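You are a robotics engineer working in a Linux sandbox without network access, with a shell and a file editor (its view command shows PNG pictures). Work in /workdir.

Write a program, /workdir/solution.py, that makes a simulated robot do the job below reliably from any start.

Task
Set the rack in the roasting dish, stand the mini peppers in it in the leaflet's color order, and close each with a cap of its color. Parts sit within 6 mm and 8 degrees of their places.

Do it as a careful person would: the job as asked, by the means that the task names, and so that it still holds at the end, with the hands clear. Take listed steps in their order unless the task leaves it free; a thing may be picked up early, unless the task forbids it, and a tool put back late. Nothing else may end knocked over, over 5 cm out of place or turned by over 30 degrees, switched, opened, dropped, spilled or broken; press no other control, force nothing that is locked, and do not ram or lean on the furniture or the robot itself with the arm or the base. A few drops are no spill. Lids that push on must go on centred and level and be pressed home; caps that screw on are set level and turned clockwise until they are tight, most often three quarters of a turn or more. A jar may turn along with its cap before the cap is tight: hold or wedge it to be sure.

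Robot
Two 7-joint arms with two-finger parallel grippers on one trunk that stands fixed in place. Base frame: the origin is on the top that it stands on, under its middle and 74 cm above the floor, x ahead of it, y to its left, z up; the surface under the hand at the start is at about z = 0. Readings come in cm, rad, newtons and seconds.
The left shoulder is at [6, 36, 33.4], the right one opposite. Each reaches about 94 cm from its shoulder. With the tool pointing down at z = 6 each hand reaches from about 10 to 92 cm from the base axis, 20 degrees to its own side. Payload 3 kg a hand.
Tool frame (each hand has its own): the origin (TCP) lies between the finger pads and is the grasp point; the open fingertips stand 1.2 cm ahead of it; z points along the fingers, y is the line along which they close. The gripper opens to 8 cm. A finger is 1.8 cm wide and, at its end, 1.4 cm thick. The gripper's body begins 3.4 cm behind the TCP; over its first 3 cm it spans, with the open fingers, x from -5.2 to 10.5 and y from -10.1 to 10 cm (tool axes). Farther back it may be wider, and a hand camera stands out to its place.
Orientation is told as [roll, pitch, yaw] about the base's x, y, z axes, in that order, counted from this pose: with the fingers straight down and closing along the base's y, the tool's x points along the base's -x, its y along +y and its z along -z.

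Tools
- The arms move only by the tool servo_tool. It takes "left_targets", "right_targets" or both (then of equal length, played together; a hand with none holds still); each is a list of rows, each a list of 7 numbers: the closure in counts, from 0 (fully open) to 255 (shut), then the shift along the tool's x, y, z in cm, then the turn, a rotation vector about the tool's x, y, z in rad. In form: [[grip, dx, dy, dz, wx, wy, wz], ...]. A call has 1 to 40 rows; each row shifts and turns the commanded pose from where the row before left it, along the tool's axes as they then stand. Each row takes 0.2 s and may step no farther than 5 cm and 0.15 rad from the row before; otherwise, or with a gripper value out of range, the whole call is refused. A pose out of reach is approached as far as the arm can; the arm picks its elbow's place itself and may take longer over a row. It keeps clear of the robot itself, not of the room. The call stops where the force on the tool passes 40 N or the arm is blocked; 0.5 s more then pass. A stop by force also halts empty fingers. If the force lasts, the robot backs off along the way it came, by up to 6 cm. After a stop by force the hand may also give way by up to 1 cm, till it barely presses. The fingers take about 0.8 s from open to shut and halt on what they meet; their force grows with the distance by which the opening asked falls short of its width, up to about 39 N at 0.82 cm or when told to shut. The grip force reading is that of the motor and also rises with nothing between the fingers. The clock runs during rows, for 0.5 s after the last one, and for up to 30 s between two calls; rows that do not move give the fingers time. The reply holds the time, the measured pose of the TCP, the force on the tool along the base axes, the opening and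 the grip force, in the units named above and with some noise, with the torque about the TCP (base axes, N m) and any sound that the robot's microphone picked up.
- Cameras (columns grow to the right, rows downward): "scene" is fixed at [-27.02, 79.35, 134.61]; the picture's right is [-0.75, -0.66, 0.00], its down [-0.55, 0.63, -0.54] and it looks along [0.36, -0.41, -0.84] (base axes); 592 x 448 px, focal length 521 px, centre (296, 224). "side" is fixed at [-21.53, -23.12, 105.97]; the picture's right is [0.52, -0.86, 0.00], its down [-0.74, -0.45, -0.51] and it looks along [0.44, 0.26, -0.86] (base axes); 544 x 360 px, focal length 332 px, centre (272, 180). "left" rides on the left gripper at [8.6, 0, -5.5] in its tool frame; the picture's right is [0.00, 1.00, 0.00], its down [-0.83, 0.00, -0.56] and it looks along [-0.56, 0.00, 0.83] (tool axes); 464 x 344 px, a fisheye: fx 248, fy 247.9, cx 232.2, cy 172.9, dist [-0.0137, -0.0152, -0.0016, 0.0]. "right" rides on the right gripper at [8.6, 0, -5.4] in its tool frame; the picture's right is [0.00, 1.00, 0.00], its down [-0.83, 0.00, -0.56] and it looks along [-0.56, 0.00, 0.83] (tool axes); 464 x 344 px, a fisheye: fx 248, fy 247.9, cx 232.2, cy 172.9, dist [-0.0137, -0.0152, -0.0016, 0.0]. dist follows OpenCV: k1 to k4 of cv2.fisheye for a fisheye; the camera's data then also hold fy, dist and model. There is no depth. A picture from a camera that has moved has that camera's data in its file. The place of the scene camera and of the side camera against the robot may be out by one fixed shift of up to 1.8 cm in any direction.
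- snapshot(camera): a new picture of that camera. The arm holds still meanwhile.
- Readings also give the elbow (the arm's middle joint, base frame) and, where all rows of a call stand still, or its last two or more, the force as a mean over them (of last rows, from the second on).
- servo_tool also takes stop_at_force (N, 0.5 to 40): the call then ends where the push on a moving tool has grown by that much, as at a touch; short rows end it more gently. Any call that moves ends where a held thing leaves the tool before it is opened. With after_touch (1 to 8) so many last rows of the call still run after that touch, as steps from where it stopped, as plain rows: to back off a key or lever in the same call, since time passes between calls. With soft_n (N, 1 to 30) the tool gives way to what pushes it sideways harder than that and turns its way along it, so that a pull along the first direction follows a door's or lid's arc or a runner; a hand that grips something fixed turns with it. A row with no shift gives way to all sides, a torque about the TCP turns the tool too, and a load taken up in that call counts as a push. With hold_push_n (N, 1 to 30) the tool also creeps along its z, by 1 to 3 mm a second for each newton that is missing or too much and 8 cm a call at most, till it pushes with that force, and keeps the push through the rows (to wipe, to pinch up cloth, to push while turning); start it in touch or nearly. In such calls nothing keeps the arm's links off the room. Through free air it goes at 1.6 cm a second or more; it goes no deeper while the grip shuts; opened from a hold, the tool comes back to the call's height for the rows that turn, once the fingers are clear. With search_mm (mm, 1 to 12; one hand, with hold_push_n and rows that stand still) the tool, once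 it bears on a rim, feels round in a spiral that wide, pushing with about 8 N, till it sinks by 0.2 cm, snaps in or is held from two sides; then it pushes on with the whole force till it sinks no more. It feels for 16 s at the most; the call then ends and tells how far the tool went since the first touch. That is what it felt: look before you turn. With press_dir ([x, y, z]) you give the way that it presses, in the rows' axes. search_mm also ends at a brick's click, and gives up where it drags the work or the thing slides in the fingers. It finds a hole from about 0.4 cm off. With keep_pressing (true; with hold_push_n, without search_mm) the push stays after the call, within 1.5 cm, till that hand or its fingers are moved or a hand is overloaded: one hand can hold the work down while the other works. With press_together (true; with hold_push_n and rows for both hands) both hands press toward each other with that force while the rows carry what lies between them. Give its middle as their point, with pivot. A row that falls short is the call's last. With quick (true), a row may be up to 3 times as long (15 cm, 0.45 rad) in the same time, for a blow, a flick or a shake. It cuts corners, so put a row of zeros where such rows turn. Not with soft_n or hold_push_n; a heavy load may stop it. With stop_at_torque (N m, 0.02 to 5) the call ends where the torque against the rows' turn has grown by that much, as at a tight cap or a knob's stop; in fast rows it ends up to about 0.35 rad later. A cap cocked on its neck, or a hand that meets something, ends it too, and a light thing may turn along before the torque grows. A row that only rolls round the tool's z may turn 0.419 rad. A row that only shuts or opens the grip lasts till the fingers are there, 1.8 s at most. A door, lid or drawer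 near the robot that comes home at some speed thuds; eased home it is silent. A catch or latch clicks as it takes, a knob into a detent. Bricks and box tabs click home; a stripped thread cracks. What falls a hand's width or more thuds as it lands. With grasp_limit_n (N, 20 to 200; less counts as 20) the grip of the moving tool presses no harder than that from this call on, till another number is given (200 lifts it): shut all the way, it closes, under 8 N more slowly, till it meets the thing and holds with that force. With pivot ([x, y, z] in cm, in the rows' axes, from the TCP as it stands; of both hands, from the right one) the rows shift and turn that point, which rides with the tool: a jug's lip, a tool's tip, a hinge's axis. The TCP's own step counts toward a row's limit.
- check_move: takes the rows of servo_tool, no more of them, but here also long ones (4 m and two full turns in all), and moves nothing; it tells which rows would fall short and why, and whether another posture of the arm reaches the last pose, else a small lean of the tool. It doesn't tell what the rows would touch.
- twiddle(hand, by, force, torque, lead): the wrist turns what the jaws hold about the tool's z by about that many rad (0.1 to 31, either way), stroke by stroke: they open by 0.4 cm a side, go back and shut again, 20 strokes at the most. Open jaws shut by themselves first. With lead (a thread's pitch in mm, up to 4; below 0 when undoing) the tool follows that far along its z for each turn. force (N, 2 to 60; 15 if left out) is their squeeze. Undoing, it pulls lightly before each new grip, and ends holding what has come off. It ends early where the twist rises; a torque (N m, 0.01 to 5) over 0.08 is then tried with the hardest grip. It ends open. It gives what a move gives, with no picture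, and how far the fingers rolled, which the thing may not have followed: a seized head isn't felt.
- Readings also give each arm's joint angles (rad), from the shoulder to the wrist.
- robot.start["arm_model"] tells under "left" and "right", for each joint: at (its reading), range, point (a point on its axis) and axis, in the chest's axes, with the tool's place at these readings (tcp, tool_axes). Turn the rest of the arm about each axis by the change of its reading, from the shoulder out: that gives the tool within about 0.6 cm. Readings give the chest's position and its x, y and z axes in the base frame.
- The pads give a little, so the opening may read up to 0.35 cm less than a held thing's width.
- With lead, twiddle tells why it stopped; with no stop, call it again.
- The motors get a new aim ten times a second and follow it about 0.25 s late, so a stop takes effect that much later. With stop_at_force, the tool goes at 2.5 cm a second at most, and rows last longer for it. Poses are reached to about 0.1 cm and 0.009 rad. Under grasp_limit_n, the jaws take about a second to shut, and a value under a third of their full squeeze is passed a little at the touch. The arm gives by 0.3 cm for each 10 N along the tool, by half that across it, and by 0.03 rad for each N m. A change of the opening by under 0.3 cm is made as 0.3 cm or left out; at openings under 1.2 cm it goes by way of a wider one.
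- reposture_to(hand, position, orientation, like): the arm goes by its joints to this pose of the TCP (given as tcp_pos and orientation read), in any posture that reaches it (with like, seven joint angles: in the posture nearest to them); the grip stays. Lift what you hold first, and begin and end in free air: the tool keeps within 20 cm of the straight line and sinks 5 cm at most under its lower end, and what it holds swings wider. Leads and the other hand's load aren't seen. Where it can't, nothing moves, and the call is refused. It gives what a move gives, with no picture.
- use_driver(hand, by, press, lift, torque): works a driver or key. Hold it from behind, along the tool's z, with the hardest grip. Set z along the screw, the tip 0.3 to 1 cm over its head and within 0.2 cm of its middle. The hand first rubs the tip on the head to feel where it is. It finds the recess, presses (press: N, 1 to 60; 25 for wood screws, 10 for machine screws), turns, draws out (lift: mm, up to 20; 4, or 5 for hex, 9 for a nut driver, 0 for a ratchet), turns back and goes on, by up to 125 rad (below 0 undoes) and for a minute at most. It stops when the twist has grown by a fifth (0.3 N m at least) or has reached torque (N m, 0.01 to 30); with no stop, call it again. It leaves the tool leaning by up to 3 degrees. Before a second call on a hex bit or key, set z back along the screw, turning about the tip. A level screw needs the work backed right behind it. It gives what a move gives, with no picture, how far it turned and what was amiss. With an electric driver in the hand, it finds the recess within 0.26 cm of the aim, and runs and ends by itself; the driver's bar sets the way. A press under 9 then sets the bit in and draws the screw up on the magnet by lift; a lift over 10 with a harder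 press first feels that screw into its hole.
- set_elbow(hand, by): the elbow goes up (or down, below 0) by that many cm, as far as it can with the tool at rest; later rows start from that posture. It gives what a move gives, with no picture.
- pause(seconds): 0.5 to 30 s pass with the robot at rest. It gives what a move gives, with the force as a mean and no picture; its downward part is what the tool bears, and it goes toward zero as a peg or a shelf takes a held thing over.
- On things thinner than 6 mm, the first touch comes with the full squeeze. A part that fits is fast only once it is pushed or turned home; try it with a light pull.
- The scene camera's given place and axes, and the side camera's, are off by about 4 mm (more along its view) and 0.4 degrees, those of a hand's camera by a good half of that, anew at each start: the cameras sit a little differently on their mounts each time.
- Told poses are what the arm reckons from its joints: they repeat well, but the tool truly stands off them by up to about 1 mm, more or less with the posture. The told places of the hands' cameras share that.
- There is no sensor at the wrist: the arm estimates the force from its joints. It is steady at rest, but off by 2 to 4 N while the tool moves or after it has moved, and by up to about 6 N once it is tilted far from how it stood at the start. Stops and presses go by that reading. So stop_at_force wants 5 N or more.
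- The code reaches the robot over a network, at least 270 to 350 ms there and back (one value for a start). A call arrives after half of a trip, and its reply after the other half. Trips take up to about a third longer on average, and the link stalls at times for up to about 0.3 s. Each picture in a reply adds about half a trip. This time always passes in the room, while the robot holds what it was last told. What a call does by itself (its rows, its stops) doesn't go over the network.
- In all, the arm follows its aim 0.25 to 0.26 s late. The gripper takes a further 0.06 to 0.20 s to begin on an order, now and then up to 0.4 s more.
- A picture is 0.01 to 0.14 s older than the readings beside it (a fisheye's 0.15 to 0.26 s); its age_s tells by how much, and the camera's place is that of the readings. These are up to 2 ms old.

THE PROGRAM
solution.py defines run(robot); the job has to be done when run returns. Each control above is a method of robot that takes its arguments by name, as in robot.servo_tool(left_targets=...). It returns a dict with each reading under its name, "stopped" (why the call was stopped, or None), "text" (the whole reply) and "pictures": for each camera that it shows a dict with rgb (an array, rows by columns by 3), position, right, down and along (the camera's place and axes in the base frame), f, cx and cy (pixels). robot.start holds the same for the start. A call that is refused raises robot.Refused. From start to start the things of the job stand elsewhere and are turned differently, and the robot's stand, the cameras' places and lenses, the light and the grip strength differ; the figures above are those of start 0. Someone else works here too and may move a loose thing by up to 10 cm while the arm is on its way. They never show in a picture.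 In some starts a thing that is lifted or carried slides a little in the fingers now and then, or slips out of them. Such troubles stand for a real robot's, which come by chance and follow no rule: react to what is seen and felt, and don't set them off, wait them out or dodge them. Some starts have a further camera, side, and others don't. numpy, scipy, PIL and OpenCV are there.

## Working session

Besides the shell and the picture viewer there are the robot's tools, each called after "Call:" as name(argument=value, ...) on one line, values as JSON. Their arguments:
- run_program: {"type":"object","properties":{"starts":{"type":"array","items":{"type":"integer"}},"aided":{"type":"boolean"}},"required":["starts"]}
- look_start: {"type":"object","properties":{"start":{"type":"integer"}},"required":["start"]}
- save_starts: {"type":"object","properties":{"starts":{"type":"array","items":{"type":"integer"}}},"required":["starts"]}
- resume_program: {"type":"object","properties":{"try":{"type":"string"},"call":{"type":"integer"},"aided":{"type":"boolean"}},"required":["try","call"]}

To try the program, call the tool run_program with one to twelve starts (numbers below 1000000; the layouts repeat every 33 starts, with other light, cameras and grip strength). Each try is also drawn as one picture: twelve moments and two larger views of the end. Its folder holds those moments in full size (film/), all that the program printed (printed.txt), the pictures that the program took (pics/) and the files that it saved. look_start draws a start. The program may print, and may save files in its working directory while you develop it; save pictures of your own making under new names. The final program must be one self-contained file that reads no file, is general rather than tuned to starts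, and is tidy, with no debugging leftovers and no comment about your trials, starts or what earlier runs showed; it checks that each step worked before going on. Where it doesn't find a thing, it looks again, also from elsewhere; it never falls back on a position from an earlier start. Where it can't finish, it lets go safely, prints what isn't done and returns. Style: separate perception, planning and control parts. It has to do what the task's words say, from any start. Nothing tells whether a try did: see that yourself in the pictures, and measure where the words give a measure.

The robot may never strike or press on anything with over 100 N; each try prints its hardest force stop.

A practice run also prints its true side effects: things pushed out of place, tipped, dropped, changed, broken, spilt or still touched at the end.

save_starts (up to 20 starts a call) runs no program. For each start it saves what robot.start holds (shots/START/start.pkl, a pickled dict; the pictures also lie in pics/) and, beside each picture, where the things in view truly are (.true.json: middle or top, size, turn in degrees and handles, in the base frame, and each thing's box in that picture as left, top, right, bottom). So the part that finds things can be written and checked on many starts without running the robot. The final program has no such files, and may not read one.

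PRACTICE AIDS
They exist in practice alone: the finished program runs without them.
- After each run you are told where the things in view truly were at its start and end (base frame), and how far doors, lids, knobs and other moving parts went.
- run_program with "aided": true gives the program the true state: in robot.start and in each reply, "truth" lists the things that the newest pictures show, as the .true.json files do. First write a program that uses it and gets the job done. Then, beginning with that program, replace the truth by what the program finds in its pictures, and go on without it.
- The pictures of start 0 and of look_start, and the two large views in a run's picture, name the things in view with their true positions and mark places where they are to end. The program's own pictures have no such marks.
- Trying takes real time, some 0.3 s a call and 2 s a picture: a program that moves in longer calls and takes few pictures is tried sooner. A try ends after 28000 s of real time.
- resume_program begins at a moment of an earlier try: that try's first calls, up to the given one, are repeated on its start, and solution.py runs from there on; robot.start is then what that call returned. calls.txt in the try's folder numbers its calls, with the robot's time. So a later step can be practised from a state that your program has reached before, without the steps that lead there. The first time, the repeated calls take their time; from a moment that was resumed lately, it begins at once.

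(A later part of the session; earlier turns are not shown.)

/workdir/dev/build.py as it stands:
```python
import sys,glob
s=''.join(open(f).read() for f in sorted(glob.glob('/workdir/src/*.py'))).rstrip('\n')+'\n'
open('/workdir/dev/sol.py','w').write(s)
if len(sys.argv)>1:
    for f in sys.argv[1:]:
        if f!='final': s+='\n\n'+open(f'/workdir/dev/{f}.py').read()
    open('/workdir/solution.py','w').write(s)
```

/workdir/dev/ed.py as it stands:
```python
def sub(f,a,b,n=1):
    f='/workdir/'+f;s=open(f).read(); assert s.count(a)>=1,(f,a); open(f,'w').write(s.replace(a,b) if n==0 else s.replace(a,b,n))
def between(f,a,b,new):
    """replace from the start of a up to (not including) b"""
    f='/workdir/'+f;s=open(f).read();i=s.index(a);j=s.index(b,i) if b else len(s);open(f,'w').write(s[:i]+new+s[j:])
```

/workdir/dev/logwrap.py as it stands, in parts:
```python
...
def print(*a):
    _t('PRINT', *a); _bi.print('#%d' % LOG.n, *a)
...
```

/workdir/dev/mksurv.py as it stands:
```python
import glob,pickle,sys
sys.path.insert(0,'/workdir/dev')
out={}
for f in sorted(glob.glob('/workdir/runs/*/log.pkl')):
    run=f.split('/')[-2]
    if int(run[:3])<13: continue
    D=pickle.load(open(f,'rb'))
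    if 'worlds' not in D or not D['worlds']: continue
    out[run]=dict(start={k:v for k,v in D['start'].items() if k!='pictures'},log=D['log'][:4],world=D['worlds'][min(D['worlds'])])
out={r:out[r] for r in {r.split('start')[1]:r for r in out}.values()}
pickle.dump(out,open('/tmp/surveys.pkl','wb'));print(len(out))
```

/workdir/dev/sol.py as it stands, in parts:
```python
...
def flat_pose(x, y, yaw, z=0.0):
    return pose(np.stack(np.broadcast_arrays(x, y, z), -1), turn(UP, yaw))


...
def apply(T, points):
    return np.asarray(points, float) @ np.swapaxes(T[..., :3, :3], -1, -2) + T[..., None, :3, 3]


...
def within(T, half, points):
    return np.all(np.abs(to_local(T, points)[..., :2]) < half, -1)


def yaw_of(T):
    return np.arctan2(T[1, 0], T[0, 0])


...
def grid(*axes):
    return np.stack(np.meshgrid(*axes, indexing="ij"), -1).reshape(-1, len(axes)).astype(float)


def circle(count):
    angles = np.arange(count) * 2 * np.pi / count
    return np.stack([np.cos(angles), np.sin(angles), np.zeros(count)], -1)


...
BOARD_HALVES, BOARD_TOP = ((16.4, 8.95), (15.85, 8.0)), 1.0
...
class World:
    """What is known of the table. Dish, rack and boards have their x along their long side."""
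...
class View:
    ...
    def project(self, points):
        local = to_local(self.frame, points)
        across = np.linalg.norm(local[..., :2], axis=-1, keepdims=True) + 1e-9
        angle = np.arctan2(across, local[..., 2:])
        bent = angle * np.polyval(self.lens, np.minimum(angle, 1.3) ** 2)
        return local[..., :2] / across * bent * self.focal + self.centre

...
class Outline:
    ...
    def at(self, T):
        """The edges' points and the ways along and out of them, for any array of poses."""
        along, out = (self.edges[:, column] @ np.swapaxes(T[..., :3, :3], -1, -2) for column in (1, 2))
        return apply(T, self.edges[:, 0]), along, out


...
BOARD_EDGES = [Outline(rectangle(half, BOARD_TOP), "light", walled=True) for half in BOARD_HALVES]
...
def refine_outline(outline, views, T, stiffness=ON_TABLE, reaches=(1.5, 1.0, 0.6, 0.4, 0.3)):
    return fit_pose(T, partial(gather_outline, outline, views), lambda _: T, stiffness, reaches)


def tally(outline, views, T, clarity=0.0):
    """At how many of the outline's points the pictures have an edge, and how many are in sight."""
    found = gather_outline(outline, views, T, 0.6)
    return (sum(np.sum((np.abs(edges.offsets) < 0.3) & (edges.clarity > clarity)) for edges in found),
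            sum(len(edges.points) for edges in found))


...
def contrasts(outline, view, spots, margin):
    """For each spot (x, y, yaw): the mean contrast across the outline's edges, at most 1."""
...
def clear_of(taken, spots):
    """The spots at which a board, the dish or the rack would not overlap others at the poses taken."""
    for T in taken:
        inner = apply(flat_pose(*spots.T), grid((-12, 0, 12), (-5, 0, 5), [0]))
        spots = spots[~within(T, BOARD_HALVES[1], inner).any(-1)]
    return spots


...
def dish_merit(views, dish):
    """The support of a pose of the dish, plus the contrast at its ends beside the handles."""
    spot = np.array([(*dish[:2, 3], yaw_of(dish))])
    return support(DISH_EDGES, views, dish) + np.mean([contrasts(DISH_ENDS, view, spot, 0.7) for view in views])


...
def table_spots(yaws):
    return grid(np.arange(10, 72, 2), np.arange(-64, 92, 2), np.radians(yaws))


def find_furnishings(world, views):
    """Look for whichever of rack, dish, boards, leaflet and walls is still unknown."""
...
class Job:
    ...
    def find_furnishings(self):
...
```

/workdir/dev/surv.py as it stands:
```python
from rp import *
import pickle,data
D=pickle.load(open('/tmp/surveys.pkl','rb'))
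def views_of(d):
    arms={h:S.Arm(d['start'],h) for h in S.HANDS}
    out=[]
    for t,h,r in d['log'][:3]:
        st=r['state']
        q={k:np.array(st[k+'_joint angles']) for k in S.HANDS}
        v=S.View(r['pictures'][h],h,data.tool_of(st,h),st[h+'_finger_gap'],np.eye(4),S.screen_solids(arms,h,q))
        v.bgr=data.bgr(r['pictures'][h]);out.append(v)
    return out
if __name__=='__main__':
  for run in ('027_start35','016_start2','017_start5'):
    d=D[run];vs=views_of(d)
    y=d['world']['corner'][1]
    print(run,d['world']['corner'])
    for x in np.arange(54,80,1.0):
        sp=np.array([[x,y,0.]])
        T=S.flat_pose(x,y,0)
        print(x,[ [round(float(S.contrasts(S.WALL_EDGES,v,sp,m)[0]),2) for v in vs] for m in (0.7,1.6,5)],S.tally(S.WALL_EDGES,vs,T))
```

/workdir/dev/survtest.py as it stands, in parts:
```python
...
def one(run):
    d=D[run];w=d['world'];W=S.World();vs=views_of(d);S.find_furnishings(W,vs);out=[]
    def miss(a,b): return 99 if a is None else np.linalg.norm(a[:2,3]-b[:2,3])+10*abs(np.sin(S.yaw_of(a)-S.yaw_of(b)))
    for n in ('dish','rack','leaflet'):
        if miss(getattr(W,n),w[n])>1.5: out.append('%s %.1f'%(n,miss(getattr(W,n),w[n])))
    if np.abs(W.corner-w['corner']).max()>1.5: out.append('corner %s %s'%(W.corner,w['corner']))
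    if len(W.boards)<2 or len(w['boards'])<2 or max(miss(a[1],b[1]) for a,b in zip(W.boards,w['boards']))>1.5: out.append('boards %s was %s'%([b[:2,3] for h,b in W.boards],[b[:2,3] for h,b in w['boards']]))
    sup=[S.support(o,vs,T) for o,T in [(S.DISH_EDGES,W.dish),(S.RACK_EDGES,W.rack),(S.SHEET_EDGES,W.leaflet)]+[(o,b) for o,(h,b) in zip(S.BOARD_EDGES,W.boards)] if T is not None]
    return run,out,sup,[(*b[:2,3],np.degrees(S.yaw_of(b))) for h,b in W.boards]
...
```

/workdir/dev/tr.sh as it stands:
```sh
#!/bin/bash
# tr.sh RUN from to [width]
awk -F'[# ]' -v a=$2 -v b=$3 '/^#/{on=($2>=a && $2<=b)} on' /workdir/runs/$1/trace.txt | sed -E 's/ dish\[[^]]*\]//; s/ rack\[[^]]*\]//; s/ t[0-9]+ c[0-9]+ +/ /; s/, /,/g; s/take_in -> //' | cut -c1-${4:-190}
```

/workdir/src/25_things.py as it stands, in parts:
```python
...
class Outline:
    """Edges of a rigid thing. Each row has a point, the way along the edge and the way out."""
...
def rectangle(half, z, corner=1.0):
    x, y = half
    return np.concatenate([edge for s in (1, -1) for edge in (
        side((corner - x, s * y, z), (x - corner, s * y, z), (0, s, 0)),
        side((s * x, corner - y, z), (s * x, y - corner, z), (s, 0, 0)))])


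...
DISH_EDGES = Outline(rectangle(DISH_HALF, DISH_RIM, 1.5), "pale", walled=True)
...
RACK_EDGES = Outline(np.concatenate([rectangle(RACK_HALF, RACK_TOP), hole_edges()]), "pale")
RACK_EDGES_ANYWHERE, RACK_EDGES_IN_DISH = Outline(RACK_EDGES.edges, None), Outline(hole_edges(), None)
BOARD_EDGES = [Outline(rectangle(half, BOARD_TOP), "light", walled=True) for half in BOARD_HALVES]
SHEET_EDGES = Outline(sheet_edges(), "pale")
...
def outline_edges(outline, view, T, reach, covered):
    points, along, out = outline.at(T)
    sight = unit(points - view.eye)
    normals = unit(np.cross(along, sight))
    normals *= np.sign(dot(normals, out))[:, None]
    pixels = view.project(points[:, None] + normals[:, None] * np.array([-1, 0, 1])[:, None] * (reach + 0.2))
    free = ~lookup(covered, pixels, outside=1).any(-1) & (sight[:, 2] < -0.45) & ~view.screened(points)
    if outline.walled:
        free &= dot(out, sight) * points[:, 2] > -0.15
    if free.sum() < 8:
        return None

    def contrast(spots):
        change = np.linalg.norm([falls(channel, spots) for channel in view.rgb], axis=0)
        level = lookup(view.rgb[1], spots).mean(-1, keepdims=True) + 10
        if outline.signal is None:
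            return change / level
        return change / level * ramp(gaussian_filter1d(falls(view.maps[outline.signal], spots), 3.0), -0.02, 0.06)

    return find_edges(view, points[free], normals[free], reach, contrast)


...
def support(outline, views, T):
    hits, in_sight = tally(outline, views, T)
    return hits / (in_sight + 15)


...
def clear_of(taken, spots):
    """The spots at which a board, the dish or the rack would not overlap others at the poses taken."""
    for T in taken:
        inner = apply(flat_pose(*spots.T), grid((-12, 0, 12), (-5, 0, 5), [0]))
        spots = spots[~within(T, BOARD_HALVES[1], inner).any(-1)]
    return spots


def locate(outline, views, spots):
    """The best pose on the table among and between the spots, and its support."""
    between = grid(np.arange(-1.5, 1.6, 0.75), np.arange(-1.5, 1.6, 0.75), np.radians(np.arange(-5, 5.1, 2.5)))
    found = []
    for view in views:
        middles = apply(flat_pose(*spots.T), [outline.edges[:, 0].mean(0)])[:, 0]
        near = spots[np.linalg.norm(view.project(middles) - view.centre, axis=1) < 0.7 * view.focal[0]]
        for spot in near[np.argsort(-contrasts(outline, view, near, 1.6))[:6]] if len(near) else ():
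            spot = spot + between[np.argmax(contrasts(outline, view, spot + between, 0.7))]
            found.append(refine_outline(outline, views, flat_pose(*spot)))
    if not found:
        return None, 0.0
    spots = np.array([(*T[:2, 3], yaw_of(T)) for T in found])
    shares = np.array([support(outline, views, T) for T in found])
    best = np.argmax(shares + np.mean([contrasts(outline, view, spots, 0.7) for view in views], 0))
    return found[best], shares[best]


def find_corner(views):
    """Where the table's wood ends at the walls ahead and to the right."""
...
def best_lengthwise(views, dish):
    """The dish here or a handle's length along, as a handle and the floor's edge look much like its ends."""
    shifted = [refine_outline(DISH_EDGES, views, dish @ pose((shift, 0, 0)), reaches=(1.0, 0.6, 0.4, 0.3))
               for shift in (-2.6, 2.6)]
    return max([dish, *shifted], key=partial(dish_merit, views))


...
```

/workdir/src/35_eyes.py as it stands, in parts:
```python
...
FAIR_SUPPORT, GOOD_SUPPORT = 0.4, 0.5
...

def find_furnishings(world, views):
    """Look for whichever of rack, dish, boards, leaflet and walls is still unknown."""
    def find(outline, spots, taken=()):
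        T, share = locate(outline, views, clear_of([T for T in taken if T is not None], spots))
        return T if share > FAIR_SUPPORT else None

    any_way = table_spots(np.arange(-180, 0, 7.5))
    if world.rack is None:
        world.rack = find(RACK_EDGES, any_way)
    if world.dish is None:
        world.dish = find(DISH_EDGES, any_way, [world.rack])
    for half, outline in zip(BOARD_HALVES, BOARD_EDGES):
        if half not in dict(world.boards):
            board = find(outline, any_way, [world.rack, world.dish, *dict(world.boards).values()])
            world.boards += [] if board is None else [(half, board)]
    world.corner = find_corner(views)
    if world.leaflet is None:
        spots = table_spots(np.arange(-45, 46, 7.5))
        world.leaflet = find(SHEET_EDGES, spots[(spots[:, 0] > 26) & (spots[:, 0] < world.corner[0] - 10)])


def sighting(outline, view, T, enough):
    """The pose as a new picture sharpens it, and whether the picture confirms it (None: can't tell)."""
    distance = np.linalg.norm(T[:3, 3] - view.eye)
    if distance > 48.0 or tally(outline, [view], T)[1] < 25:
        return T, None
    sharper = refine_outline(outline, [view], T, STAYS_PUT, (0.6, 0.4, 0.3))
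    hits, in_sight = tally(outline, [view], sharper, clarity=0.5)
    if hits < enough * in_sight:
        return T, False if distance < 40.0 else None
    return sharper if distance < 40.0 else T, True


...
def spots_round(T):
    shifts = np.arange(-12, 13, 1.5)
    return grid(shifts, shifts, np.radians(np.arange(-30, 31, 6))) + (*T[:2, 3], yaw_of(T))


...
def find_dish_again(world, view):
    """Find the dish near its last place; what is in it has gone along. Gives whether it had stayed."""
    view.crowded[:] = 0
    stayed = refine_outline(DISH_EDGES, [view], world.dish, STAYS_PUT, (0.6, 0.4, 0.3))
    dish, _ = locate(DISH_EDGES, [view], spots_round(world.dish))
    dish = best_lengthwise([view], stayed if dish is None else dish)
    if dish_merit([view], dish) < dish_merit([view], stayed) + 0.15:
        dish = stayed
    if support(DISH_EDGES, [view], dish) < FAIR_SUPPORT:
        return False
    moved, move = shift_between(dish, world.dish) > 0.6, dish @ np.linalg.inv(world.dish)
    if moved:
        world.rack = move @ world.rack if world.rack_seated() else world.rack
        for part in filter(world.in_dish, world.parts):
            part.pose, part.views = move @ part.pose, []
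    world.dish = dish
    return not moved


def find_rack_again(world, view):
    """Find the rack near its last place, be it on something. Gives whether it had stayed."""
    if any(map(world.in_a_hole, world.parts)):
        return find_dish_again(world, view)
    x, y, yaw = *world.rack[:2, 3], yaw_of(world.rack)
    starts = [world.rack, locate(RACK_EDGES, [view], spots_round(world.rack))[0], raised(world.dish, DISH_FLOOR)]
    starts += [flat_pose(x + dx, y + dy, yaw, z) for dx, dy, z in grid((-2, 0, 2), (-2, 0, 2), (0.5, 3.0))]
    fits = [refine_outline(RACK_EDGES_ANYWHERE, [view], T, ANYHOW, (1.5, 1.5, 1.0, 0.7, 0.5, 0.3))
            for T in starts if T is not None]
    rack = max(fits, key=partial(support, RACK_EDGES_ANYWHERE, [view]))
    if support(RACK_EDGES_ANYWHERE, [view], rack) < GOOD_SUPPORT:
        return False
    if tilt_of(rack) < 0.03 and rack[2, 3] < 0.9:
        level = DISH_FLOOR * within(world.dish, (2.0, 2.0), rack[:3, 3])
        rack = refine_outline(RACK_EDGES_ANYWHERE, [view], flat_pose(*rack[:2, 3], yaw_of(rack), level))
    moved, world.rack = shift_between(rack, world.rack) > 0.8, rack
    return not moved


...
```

```bash
cd /workdir; export OMP_NUM_THREADS=1; python3 dev/build.py; cd dev; python3 mksurv.py; cat rp.py | head -60; cat ../src/20_view.py
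```

```text
75
"""helpers to replay planning on a logged world"""
import sys,time;sys.path.insert(0,'/workdir/dev')
from ov import *
np.set_printoptions(precision=2,suppress=True,linewidth=200)
def setup(run,i=None):
    D=getlog(run);i=len(D['log'])-1 if i is None else i
    W=mkworld(worldat(D,i));st=D['log'][i][2]['state']
    for p in W.parts: p.proven=p.score>0.8
    arms={h:S.Arm(D['start'],h) for h in S.HANDS};q={h:np.array(st[h+'_joint angles']) for h in S.HANDS}
    q0={h:np.array(D['start'][h+'_joint angles']) for h in S.HANDS}
    rests={h:S.Space(arms,h,q0,S.world_solids(W)).rest(W.corner) for h in S.HANDS}
    return W,S.Planner(arms,q,rests,{h:[] for h in S.HANDS})
def near(W,x,y): return min(W.parts,key=lambda p:np.linalg.norm(p.centre[:2]-(x,y)))
def picks(W,P,p):
    print(p,p.centre,p.pose[:3,2])
    for h in S.HANDS:
        for g in S.GRIPS[p.shape]:
            ps=[x for x in P.picks(W,h,p,g) if x];b=S.cheapest(ps)
            print('  ',h,g.width,len(ps),b and (round(b.cost,1),b.tool[:3,2],b.tool[:3,1],b.gap))
# ----------------------------------------------------------------------------------------------
# Perception: pictures, edges and the fit of a pose to them
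# ----------------------------------------------------------------------------------------------

WARM, YELLOW, GREEN, DULL, HOLLOW, UNSURE = range(6)
LABELS = {"red": WARM, "orange": WARM, "yellow": YELLOW, "green": GREEN}
PALE_PATCH, PALE = grid((0.0, -0.4, -0.8), np.r_[-8:-5:0.25, 5:8:0.25], (-3.4,)), np.array([1.0, 1.0, 1.125])


def ramp(value, low, high):
    return np.clip((value - low) / (high - low), 0.0, 1.0)


def colour_maps(u, v, value):
    """How surely each pixel is red or orange, yellow, green, or none of them.

    u is its share of red over green, v of green over blue. Glare pales a bright skin, while wood
    and stuffing are reddest in the shade; so the bounds go by the pixel's value and by the wood.
    """
    def by_value(*bounds):
        return np.interp(value, (60, 130, 200), bounds)

    wooden = (u > 0.08) & (u < 0.38) & (v > -0.05) & (v < 0.3) & (value > 35)
    wood = np.percentile(u[wooden], 90) if wooden.sum() > 2000 else 0.27
    margins = [np.minimum(u - by_value(0.17, 0.3, 0.55) * v - wood - by_value(0.13, 0.05, -0.06), u - 1.1 * v),
               np.minimum(v - 0.86 * u - by_value(0.12, 0.11, 0.06), u + 0.19 * v - 0.06),
               np.minimum(0.63 * v - u - by_value(0.09, 0.11, 0.13), 0.06 - u - 0.19 * v)]
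    colours = [ramp(margin, -width, width) for margin, width in zip(margins, (0.06, 0.07, 0.07))]
    colours[YELLOW] *= 1 - cv2.dilate(colours[GREEN], np.ones((5, 5))) * (u < 0.12)
    return np.stack(colours + [1 - np.max(colours, 0)]).astype(np.float32)


def finger_hulls(gap):
    """Convex pieces (tool frame) that cover what a hand's camera sees of its own gripper."""
    tip = np.vstack([grid((-1.05, 1.05), (-0.1, 1.6), (1.4,)), grid((-1.2, 1.2), (-0.1, 2.1), (-0.9,))])
    root = np.vstack([grid((-1.2, 1.2), (0.2, 2.1), (-0.6,)), grid((-1.3, 1.3), (1.0, 3.1), (-3.6,))])
    fingers = [(piece + (0, gap / 2, 0)) * (1, side, 1) for piece in (tip, root) for side in (1, -1)]
    return fingers + [grid((-2.3, 2.3), (y, y + 1.5), (-3.15, -6.0)) for y in np.arange(-10.5, 10, 1.5)]


class View:
    """A picture of a hand's fisheye camera, with the maps that things are looked for in.

    Its masks tell where it shows the gripper (blind), a carried part and other parts (crowded).
    The camera's colour cast, as seen on the gripper's pale body now and before, is taken out.
    """

    def __init__(self, picture, hand, tool, gap, mount, screens=(), casts=()):
        axes = np.array([picture["right"], picture["down"], picture["along"]], float).T
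        self.hand, self.tool, self.screens = hand, tool, list(screens)
        self.told = pose(picture["position"], Rotation.from_matrix(axes).as_matrix())
        self.frame = self.told @ mount
        self.focal = np.array([picture["f"], picture["fy"]], float)
        self.centre = np.array([picture["cx"], picture["cy"]], float)
        self.lens = np.r_[np.asarray(picture["dist"], float)[::-1], 1.0]

        raw = cv2.split(cv2.GaussianBlur(picture["rgb"].astype(np.float32), (0, 0), 0.7))
        patch = np.array([lookup(channel, self.project(apply(tool, PALE_PATCH))) for channel in raw]) + 1
        patch = patch[:, (patch.min(0) > 15) & (patch.max(0) < 250)]
        self.cast = np.median(patch / patch[1], 1) / PALE if patch.size else np.ones(3)
        cast = np.median([*casts, self.cast], 0).astype(np.float32)
        self.rgb = r, g, b = [np.minimum(channel / share, 255 / cast.max()) for channel, share in zip(raw, cast)]
        value = np.maximum(np.maximum(r, g), b) + 6
        self.chroma = np.stack([r - g, g - b]) / value
        self.colours = colour_maps(*self.chroma, value)
        self.maps = {"bright": np.log(value), "light": np.log(g + 6), "pale": np.log(b + 6),
                     "warm": np.log((r + 6) / (b + 6))}

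        rows, columns = np.indices(value.shape)
        self.blind = (np.hypot(columns - self.centre[0], rows - self.centre[1]) > self.focal[0]).astype(np.uint8)
        self.carried, self.crowded = np.zeros_like(self.blind), np.zeros_like(self.blind)
        for hull in finger_hulls(gap):
            self.fill(self.blind, apply(tool, hull), 1)

    @property
    def eye(self):
        return self.frame[:3, 3]

    def faces(self, point):
        return dot(unit(point - self.eye), self.frame[:3, 2]) > 0.25

    def screened(self, points):
        """Whether one of the solids that the picture was told of hides each point."""
        rays = np.linspace(self.eye, points, 16)[1:-1]
        return np.any([solid.distance(rays).min(0) < 1.0 for solid in self.screens], axis=0)

    def project(self, points):
        local = to_local(self.frame, points)
        across = np.linalg.norm(local[..., :2], axis=-1, keepdims=True) + 1e-9
        angle = np.arctan2(across, local[..., 2:])
        bent = angle * np.polyval(self.lens, np.minimum(angle, 1.3) ** 2)
        return local[..., :2] / across * bent * self.focal + self.centre

    def meet(self, pixels, height):
        """Where the rays of the pixels meet a level plane."""
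        flat = (np.asarray(pixels, float) - self.centre) / self.focal
        bent = angle = np.linalg.norm(flat, axis=-1, keepdims=True) + 1e-9
        for _ in range(5):
            angle = bent / np.polyval(self.lens, angle ** 2)
        rays = np.concatenate([flat / bent * np.sin(angle), np.cos(angle)], -1) @ self.frame[:3, :3].T
        return self.eye + rays * (height - self.eye[2]) / np.minimum(rays[..., 2:], -1e-3)

    def fill(self, image, points, value):
        """Paint the convex outline of the points."""
        corners = cv2.convexHull(np.round(self.project(points) * 16).astype(np.int32))
        cv2.fillConvexPoly(image, corners, int(value), cv2.LINE_8, 4)


def lookup(image, pixels, outside=0, order=0):
    return map_coordinates(image, (pixels[..., 1], pixels[..., 0]), order=order, cval=outside)


def falls(image, spots):
    """By how much the image falls at each spot of some search lines."""
    return -8.0 * gaussian_filter1d(lookup(image, spots, order=1), 1.6, axis=-1, order=1, mode="nearest")


def edge_offsets(fall, steps):
    """For each search line: where its nearest strong fall is, and how clear that is."""
    best = np.argmax((np.minimum(fall, 0.3 + 0.3 * fall) * np.exp(-(steps / steps[-1]) ** 2))[:, 1:-1], -1) + 1
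    rows = np.arange(len(best))
    for _ in range(3):
        best = np.clip(best + np.sign(fall[rows, best + 1] - fall[rows, best - 1]).astype(int)
                       * (np.maximum(fall[rows, best + 1], fall[rows, best - 1]) > fall[rows, best]), 1, len(steps) - 2)
    before, peak, after = (fall[rows, best + shift] for shift in (-1, 0, 1))
    between = np.clip(0.5 * (before - after) / np.minimum(before - 2 * peak + after, -1e-6), -1, 1)
    return steps[best] + between * (steps[1] - steps[0]), ramp(peak, 0.04, 0.25)


@dataclass
class Edges:
    """Points of a model, and how far (cm, along normal) a picture's edges lie from them."""
    view: View
    points: np.ndarray
    normals: np.ndarray
    offsets: np.ndarray
    clarity: np.ndarray
    weights: np.ndarray

    def levers(self, origin):
        return np.c_[self.normals, np.cross(self.points - origin, self.normals)]


def find_edges(view, points, normals, reach, signal):
    """Search across a contour. normals point out of it and across the line of sight."""
    pixels = view.project(points)
    per_cm = (view.project(points + 0.1 * normals) - pixels) / 0.1
    scale = np.linalg.norm(per_cm, axis=-1)
    half = int(2 * (reach * np.median(scale) + 3))
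    steps = np.arange(-half, half + 1) / 2
    offsets, clarity = edge_offsets(signal(pixels[:, None] + steps[:, None] * unit(per_cm)[:, None]), steps)
    return Edges(view, points, normals, offsets / scale, clarity, clarity / (0.15 ** 2 + (1.5 / scale) ** 2))


def least_squares(rows, offsets, weights, stiffness, pull, reach):
    """The step that best explains the offsets, discounting outliers, against a spring."""
    step = np.zeros(rows.shape[1])
    for width in (2.0, 1.0, 0.6, 0.4):
        trust = weights / (1 + ((offsets - rows @ step) / (width * reach)) ** 2) ** 2
        step = np.linalg.solve(rows.T * trust @ rows + stiffness, rows.T @ (trust * offsets) + stiffness @ pull)
    return step


def difference(T, start):
    """The change that nudged() needs to take the start to the pose."""
    return np.r_[T[:3, 3] - start[:3, 3], Rotation.from_matrix(T[:3, :3] @ start[:3, :3].T).as_rotvec()]


def springs(shift, spin, axes=np.eye(3)):
    """A stiffness that lets a pose move by about so much along and about the given axes."""
    both = np.kron(np.eye(2), axes)
    return both @ np.diag(1 / np.r_[shift, spin] ** 2) @ both.T


def fit_pose(T, gather, anchor, stiffness, reaches):
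    """Move a pose onto the edges that gather(pose, reach) finds; springs tie it to anchor(pose)."""
    for reach in reaches:
        found = gather(T, reach)
        if not found:
            break
        T = nudged(T, least_squares(np.vstack([e.levers(T[:3, 3]) for e in found]),
                                    np.concatenate([e.offsets for e in found]),
                                    np.concatenate([e.weights for e in found]),
                                    stiffness, difference(anchor(T), T), reach))
    return T
```

```bash
cd /workdir/dev; export OMP_NUM_THREADS=1; cat > q.py <<'E'
from surv import *
import cv2
print([k for k in D if '215' in k or 'start70' in k or '218' in k])
for run in [k for k in D if k.endswith('215') or k.endswith('start70')]:
    d=D[run];vs=views_of(d);W=S.World();S.find_furnishings(W,vs)
    f=lambda T: None if T is None else (T[:2,3].round(1),round(np.degrees(S.yaw_of(T)),1))
    print(run,'dish',f(W.dish),'rack',f(W.rack),'leaf',f(W.leaflet),[(h,f(b)) for h,b in W.boards])
    w=d['world'];print(' logged dish',f(w['dish']),'rack',f(w['rack']),[(h,f(b)) for h,b in w['boards']])
    any_way = S.table_spots(np.arange(-180, 0, 7.5))
    sp=S.clear_of([T for T in (W.rack,w['dish']) if T is not None],any_way)
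    for o in S.BOARD_EDGES:
      for vi,view in enumerate(vs):
        near=sp[np.linalg.norm(view.project(np.c_[sp[:,:2],np.ones(len(sp))]) - view.centre, axis=1) < 0.7 * view.focal[0]]
        c=S.contrasts(o,view,near,1.6);idx=np.argsort(-c)[:6]
        print(vi,[(near[i,0],near[i,1],round(np.degrees(near[i,2])),round(c[i],2)) for i in idx])
E
python3 q.py 2>&1 | sed 's/np.float64//g'; ls ../runs/029_start215; grep -i board ../runs/029_start215/*.txt | head
```

```text
['025_start70', '029_start215', '029_start218']
025_start70 dish None rack (array([27.4, 65.2]), (-90.2)) leaf (array([45.6, 15.3]), (1.6)) [((16.4, 8.95), (array([33.6, 22.6]), (-89.5))), ((15.85, 8.0), (array([47.8, 63.5]), (-90.2)))]
 logged dish (array([32.7, 27. ]), (-88.6)) rack (array([27.4, 65.2]), (-90.2)) [((16.4, 8.95), (array([33.6, 22.6]), (-89.5))), ((15.85, 8.0), (array([47.8, 63.5]), (-90.1)))]
0 [((30.0), (-18.0), -90, np.float32(0.68)), ((28.0), (-18.0), -90, np.float32(0.56)), ((30.0), (-18.0), -98, np.float32(0.52)), ((30.0), (-16.0), -90, np.float32(0.45)), ((30.0), (-24.0), -90, np.float32(0.43)), ((30.0), (-20.0), -90, np.float32(0.42))]
1 [((58.0), (20.0), -112, np.float32(0.5)), ((54.0), (22.0), -90, np.float32(0.43)), ((56.0), (8.0), -90, np.float32(0.41)), ((56.0), (6.0), -90, np.float32(0.41)), ((56.0), (24.0), -90, np.float32(0.4)), ((54.0), (8.0), -98, np.float32(0.39))]
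2 [((48.0), (64.0), -90, np.float32(0.7)), ((48.0), (62.0), -90, np.float32(0.7)), ((42.0), (64.0), -98, np.float32(0.53)), ((42.0), (64.0), -90, np.float32(0.48)), ((48.0), (68.0), -90, np.float32(0.47)), ((48.0), (60.0), -90, np.float32(0.45))]
0 [((30.0), (-18.0), -90, np.float32(0.6)), ((54.0), (10.0), -90, np.float32(0.58)), ((30.0), (-18.0), -98, np.float32(0.56)), ((28.0), (-18.0), -82, np.float32(0.44)), ((36.0), (-12.0), -15, np.float32(0.44)), ((30.0), (-18.0), -82, np.float32(0.44))]
1 [((30.0), (-2.0), -98, np.float32(0.44)), ((54.0), (8.0), -98, np.float32(0.43)), ((30.0), (-4.0), -98, np.float32(0.43)), ((30.0), (-2.0), -90, np.float32(0.41)), ((54.0), (22.0), -90, np.float32(0.4)), ((30.0), (-6.0), -98, np.float32(0.39))]
2 [((48.0), (64.0), -90, np.float32(0.72)), ((48.0), (64.0), -98, np.float32(0.56)), ((48.0), (62.0), -90, np.float32(0.52)), ((48.0), (62.0), -98, np.float32(0.51)), ((42.0), (64.0), -90, np.float32(0.46)), ((48.0), (62.0), -82, np.float32(0.45))]
029_start215 dish (array([26.2, 19.3]), (-93.8)) rack (array([22.8, 60.1]), (-93.0)) leaf (array([44.7, 14.4]), (-4.8)) [((16.4, 8.95), (array([43.8, 58.6]), (-89.9)))]
 logged dish (array([26.4, 19.7]), (-93.9)) rack (array([22.8, 60.1]), (-93.0)) [((16.4, 8.95), (array([43.8, 58.6]), (-89.9))), ((15.85, 8.0), (array([42.8, 72.7]), (-90.2)))]
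0 [((28.0), (-20.0), -98, np.float32(0.6)), ((28.0), (-18.0), -98, np.float32(0.56)), ((26.0), (-24.0), -105, np.float32(0.54)), ((26.0), (-20.0), -105, np.float32(0.52)), ((26.0), (-18.0), -98, np.float32(0.51)), ((26.0), (-20.0), -98, np.float32(0.49))]
1 [((54.0), (20.0), -90, np.float32(0.53)), ((54.0), (20.0), -98, np.float32(0.52)), ((52.0), (6.0), -90, np.float32(0.44)), ((42.0), (44.0), -98, np.float32(0.43)), ((56.0), (18.0), -120, np.float32(0.43)), ((54.0), (14.0), -98, np.float32(0.42))]
2 [((38.0), (58.0), -98, np.float32(0.55)), ((44.0), (58.0), -98, np.float32(0.45)), ((42.0), (58.0), -82, np.float32(0.44)), ((42.0), (58.0), -75, np.float32(0.44)), ((38.0), (58.0), -90, np.float32(0.43)), ((44.0), (60.0), -98, np.float32(0.4))]
0 [((26.0), (-24.0), -98, np.float32(0.57)), ((24.0), (-38.0), -98, np.float32(0.55)), ((24.0), (-36.0), -98, np.float32(0.53)), ((26.0), (-26.0), -105, np.float32(0.53)), ((26.0), (-24.0), -105, np.float32(0.51)), ((26.0), (-24.0), -90, np.float32(0.5))]
1 [((56.0), (18.0), -120, np.float32(0.49)), ((52.0), (20.0), -90, np.float32(0.45)), ((52.0), (20.0), -98, np.float32(0.43)), ((58.0), (20.0), -120, np.float32(0.42)), ((52.0), (20.0), -82, np.float32(0.42)), ((52.0), (22.0), -90, np.float32(0.41))]
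2 [((42.0), (58.0), -90, np.float32(0.72)), ((44.0), (58.0), -90, np.float32(0.6)), ((42.0), (56.0), -90, np.float32(0.57)), ((44.0), (56.0), -90, np.float32(0.54)), ((42.0), (54.0), -90, np.float32(0.5)), ((44.0), (58.0), -82, np.float32(0.49))]
calls.txt
film
film.png
log.pkl
pics
printed.txt
solution.py
trace.txt
```

```bash
cd /workdir/dev; export OMP_NUM_THREADS=1; cat > q.py <<'E'
from surv import *
import cv2
f=lambda T: None if T is None else (T[:2,3].round(1),round(np.degrees(S.yaw_of(T)),1))
d=D['029_start215'];vs=views_of(d);v=vs[0]
between = S.grid(np.arange(-1.5, 1.6, 0.75), np.arange(-1.5, 1.6, 0.75), np.radians(np.arange(-5, 5.1, 2.5)))
img=cv2.resize(v.bgr,None,fx=3,fy=3,interpolation=cv2.INTER_CUBIC)
for o in S.BOARD_EDGES:
  for s in [(28,-20,-97.5),(26,-24,-105),(26,-20,-97.5),(26,-24,-97.5),(26,-24,-90)]:
    spot=np.array([s[0],s[1],np.radians(s[2])]);spot=spot+between[np.argmax(S.contrasts(o,v,spot+between,0.7))]
    T=S.refine_outline(o,vs,S.flat_pose(*spot))
    print(s,f(T),[S.tally(o,[x],T) for x in vs],S.contrasts(o,v,np.array([(*T[:2,3],S.yaw_of(T))]),0.7))
o=S.BOARD_EDGES[0]
T=S.refine_outline(o,vs,S.flat_pose(26.5,-23,np.radians(-97.5)));print(f(T))
for p in v.project(o.at(T)[0]): cv2.circle(img,tuple((p*3+1).astype(int)),2,(255,0,0),-1)
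cv2.imwrite('../view/a.png',img)
E
python3 q.py 2>&1 | sed 's/np.float64//g;s/np.int64//g'
```

```text
(28, -20, -97.5) (array([ 26.8, -18.6]), (-97.8)) [((52), 72), ((15), 48), (0, 0)] [0.5]
(26, -24, -105) (array([ 26. , -24.6]), (-98.1)) [((62), 64), ((2), 30), (0, 0)] [0.62]
(26, -20, -97.5) (array([ 26.8, -18.6]), (-97.9)) [((52), 72), ((15), 49), (0, 0)] [0.5]
(26, -24, -97.5) (array([ 26. , -24.6]), (-98.1)) [((62), 64), ((2), 30), (0, 0)] [0.62]
(26, -24, -90) (array([ 26. , -24.6]), (-98.1)) [((62), 64), ((2), 30), (0, 0)] [0.62]
(28, -20, -97.5) (array([ 25.6, -21.6]), (-98.3)) [((32), 66), ((0), 28), (0, 0)] [0.28]
(26, -24, -105) (array([ 25.4, -24.6]), (-102.6)) [((24), 67), ((6), 26), (0, 0)] [0.39]
(26, -20, -97.5) (array([ 25.6, -21.6]), (-98.3)) [((32), 66), ((0), 28), (0, 0)] [0.28]
(26, -24, -97.5) (array([ 25.5, -24.6]), (-102.4)) [((28), 70), ((8), 26), (0, 0)] [0.43]
(26, -24, -90) (array([ 25.5, -25. ]), (-95.2)) [((22), 65), ((0), 24), (0, 0)] [0.29]
(array([ 26. , -24.6]), (-98.1))
```

View /workdir/view/a.png

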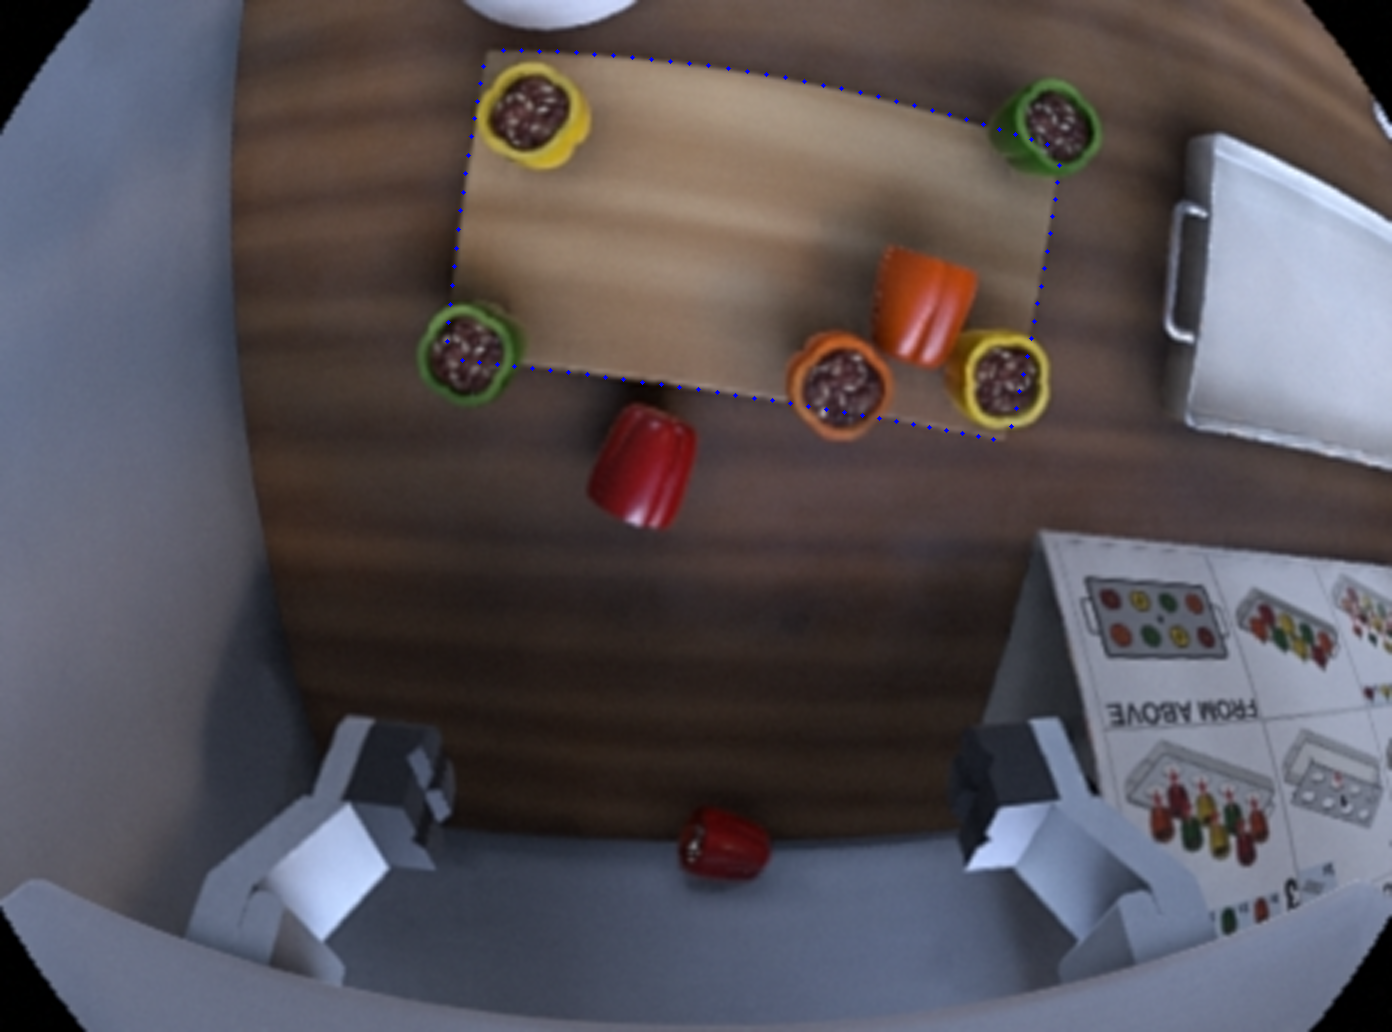

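```bash
cd /workdir/dev; export OMP_NUM_THREADS=1; cat > x.py <<'E'
from ed import *
between('src/35_eyes.py','def find_furnishings(world, views):','def sighting(','''def find_furnishings(world, views):
    """Look for whichever of rack, dish, walls, leaflet and boards is still unknown."""
    def if_supported(outline, T):
        return T if T is not None and support(outline, views, T) > FAIR_SUPPORT else None

    any_way = table_spots(np.arange(-180, 0, 7.5))
    if world.rack is None:
        world.rack = if_supported(RACK_EDGES, locate(RACK_EDGES, views, any_way))
    if world.dish is None:
        dish = locate(DISH_EDGES, views, clear_of([world.rack], any_way))
        world.dish = None if dish is None else if_supported(DISH_EDGES, best_lengthwise(views, dish))
    world.corner = find_corner(views)
    if world.leaflet is None:
        spots = table_spots(np.arange(-45, 46, 7.5))
        spots = spots[(spots[:, 0] > 26) & (spots[:, 0] < world.corner[0] - 10)]
        world.leaflet = if_supported(SHEET_EDGES, locate(SHEET_EDGES, views, spots))
    while world.rack is not None and world.dish is not None:
        spots = clear_of([world.rack, world.dish, *dict(world.boards).values()], any_way)
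        found = {half: if_supported(outline, locate(outline, views, spots))
                 for half, outline in BOARD_EDGES.items() if half not in dict(world.boards)}
        found = [(half, T) for half, T in found.items() if T is not None]
        if not found:
            break
        world.boards.append(max(found, key=lambda board: support(BOARD_EDGES[board[0]], views, board[1])))


''')
sub('src/35_eyes.py',"dish, _ = locate(DISH_EDGES","dish = locate(DISH_EDGES")
sub('src/35_eyes.py',"spots_round(world.rack))[0], raised","spots_round(world.rack)), raised")
sub('src/25_things.py','BOARD_EDGES = [Outline(rectangle(half, BOARD_TOP), "light", walled=True) for half in BOARD_HALVES]','BOARD_EDGES = {half: Outline(rectangle(half, BOARD_TOP), "light", walled=True) for half in BOARD_HALVES}')
sub('src/25_things.py','''    for T in taken:
        inner = apply(flat_pose(*spots.T), grid((-12, 0, 12), (-5, 0, 5), [0]))
        spots = spots[~within(T, BOARD_HALVES[1], inner).any(-1)]
    return spots''','''    inner = apply(flat_pose(*spots.T), grid((-12, 0, 12), (-5, 0, 5), [0]))
    overlaps = [within(T, BOARD_HALVES[1], inner).any(-1) for T in taken if T is not None]
    return spots[~np.any(overlaps, 0)] if overlaps else spots''')
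sub('src/25_things.py','"""The best pose on the table among and between the spots, and its support."""','"""The best pose on the table among and between the spots; None if no picture shows them."""')
sub('src/25_things.py','''        return None, 0.0
    spots = np.array([(*T[:2, 3], yaw_of(T)) for T in found])
    shares = np.array([support(outline, views, T) for T in found])
    best = np.argmax(shares + np.mean([contrasts(outline, view, spots, 0.7) for view in views], 0))
    return found[best], shares[best]''','''        return None
    spots = np.array([(*T[:2, 3], yaw_of(T)) for T in found])
    shares = [support(outline, views, T) for T in found]
    return found[np.argmax(shares + np.mean([contrasts(outline, view, spots, 0.7) for view in views], 0))]''')
sub('dev/survtest.py',"[(o,b) for o,(h,b) in zip(S.BOARD_EDGES,W.boards)]","[(S.BOARD_EDGES[h],b) for h,b in W.boards]")
sub('dev/survtest.py',"S.find_furnishings(W,vs);","S.find_furnishings(W,vs);W.boards.sort(key=lambda b:-b[0][0]);w['boards']=sorted(w['boards'],key=lambda b:-b[0][0]);")
E
python3 x.py; cd ..; grep -n "locate(\|BOARD_EDGES" src/*.py; python3 dev/build.py; cd dev; time python3 survtest.py
```

```text
src/25_things.py:56:BOARD_EDGES = {half: Outline(rectangle(half, BOARD_TOP), "light", walled=True) for half in BOARD_HALVES}
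src/25_things.py:129:def locate(outline, views, spots):
src/35_eyes.py:21:        world.rack = if_supported(RACK_EDGES, locate(RACK_EDGES, views, any_way))
src/35_eyes.py:23:        dish = locate(DISH_EDGES, views, clear_of([world.rack], any_way))
src/35_eyes.py:29:        world.leaflet = if_supported(SHEET_EDGES, locate(SHEET_EDGES, views, spots))
src/35_eyes.py:32:        found = {half: if_supported(outline, locate(outline, views, spots))
src/35_eyes.py:33:                 for half, outline in BOARD_EDGES.items() if half not in dict(world.boards)}
src/35_eyes.py:37:        world.boards.append(max(found, key=lambda board: support(BOARD_EDGES[board[0]], views, board[1])))
src/35_eyes.py:82:    dish = locate(DISH_EDGES, [view], spots_round(world.dish))
src/35_eyes.py:102:    starts = [world.rack, locate(RACK_EDGES, [view], spots_round(world.rack)), raised(world.dish, DISH_FLOOR)]
025_start70 ['dish 99.0', 'boards [] was [array([33.59, 22.57]), array([47.83, 63.54])]'] [0.56 0.6 ]
027_start35 ['corner [ 73.25 -52.75] [ 55.74 -54.01]'] [0.85 0.96 0.62 0.78 0.82]
029_start215 ['boards [array([ 26.01, -24.63]), array([42.81, 58.11])] was [array([43.77, 58.64]), array([42.82, 72.65])]'] [0.72 0.96 0.85 0.59 0.9 ]
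support min [0.62 0.67 0.57 0.45 0.59] 5% [0.68 0.84 0.6  0.57 0.64] median [0.89 0.96 0.83 0.84 0.81]
[[ 23.77 -32.73 -98.48]
 [ 42.4   49.82 -96.27]] [[ 30.51 -16.64 -87.22]
 [ 51.19  64.75 -86.19]]
real	4m8.181s
user	7m41.378s
sys	0m2.906s
```

```bash
cd /workdir/dev; export OMP_NUM_THREADS=1; cat > q.py <<'E'
from surv import *
import cv2
f=lambda T: None if T is None else (T[:2,3].round(1),round(np.degrees(S.yaw_of(T)),1))
d=D['025_start70'];vs=views_of(d);w=d['world'];o=S.DISH_EDGES
any_way = S.table_spots(np.arange(-180, 0, 7.5))
T0=S.locate(o,vs,S.clear_of([w['rack']],any_way))
for n,T in [('true',w['dish']),('ref',S.refine_outline(o,vs,w['dish'])),('loc',T0),('bl',S.best_lengthwise(vs,T0))]:
    print(n,f(T),[S.tally(o,[x],T) for x in vs],S.support(o,vs,T),S.dish_merit(vs,T))
imgs=[]
for v in vs[:3]:
  img=cv2.resize(v.bgr,None,fx=1.5,fy=1.5,interpolation=cv2.INTER_CUBIC)
  for T,c in ((w['dish'],(0,255,0)),(T0,(0,0,255))):
    for p in v.project(o.at(T)[0]): cv2.circle(img,tuple((p*1.5).astype(int)),1,c,-1)
  imgs.append(img)
cv2.imwrite('../view/a.png',np.hstack(imgs[1:]))
E
python3 q.py 2>&1 | sed 's/np.float64//g;s/np.int64//g'
```

```text
true (array([32.7, 27. ]), (-88.6)) [((6), 31), ((36), 98), ((5), 74)] 0.21559633027522937 0.3130188183090009
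ref (array([32.4, 27.6]), (-88.0)) [((0), 30), ((50), 98), ((30), 76)] 0.365296803652968 0.44388119155141315
loc (array([32.5, 24.2]), (-88.2)) [((0), 36), ((49), 98), ((32), 64)] 0.38028169014084506 0.5885236892901675
bl (array([32.5, 24.2]), (-88.2)) [((0), 36), ((49), 98), ((32), 64)] 0.38028169014084506 0.5885236892901675
```

View /workdir/view/a.png

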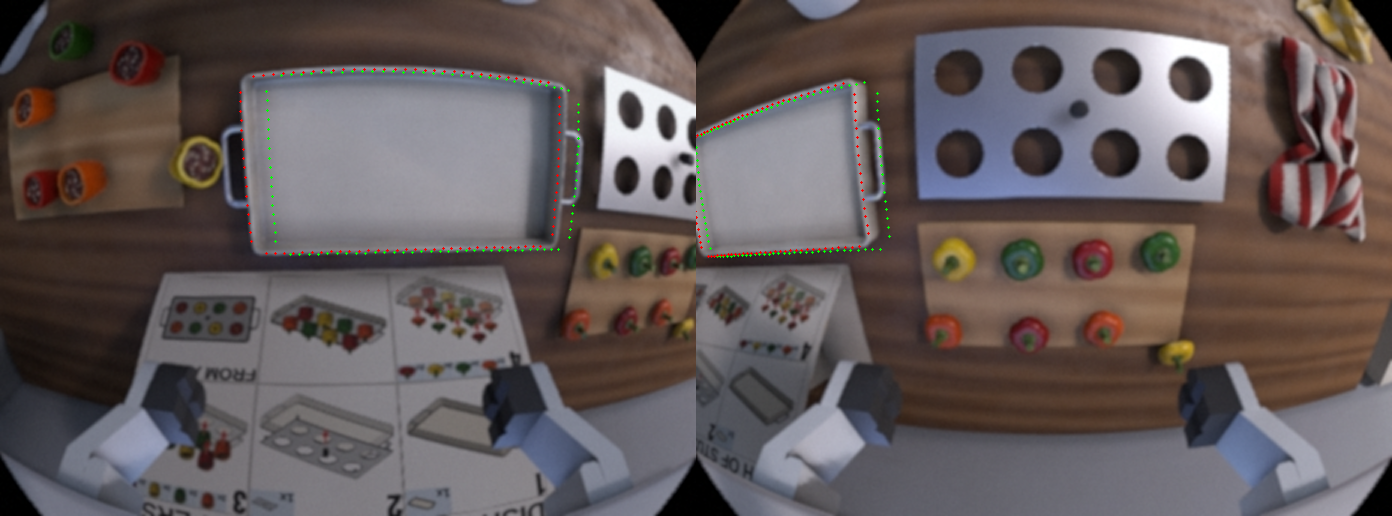

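```bash
cd /workdir; ls runs | grep start70; cat runs/025_start70/printed.txt | head -20; bash dev/tr.sh runs/025_start70 1 60 200 2>/dev/null | head -70; cd dev; python3 judge.py 025_start70
```

```text
025_start70
#240 Trying again: the yellow pepper could not be set down there.
#398 The job is done.
cpu 118 pics 90 t 841.6
025_start70 rack [-0.11 -0.2 ] -0.4 | n 7 7 pepper/rack 0.23/0.41 /dish 0.23/0.43 | cap/pepper 0.20/0.22 /rack 0.20/0.32 /dish 0.22/0.30 z [3.2, 7.3] tilt 0 dish err [ 0.07 -0.06]
```

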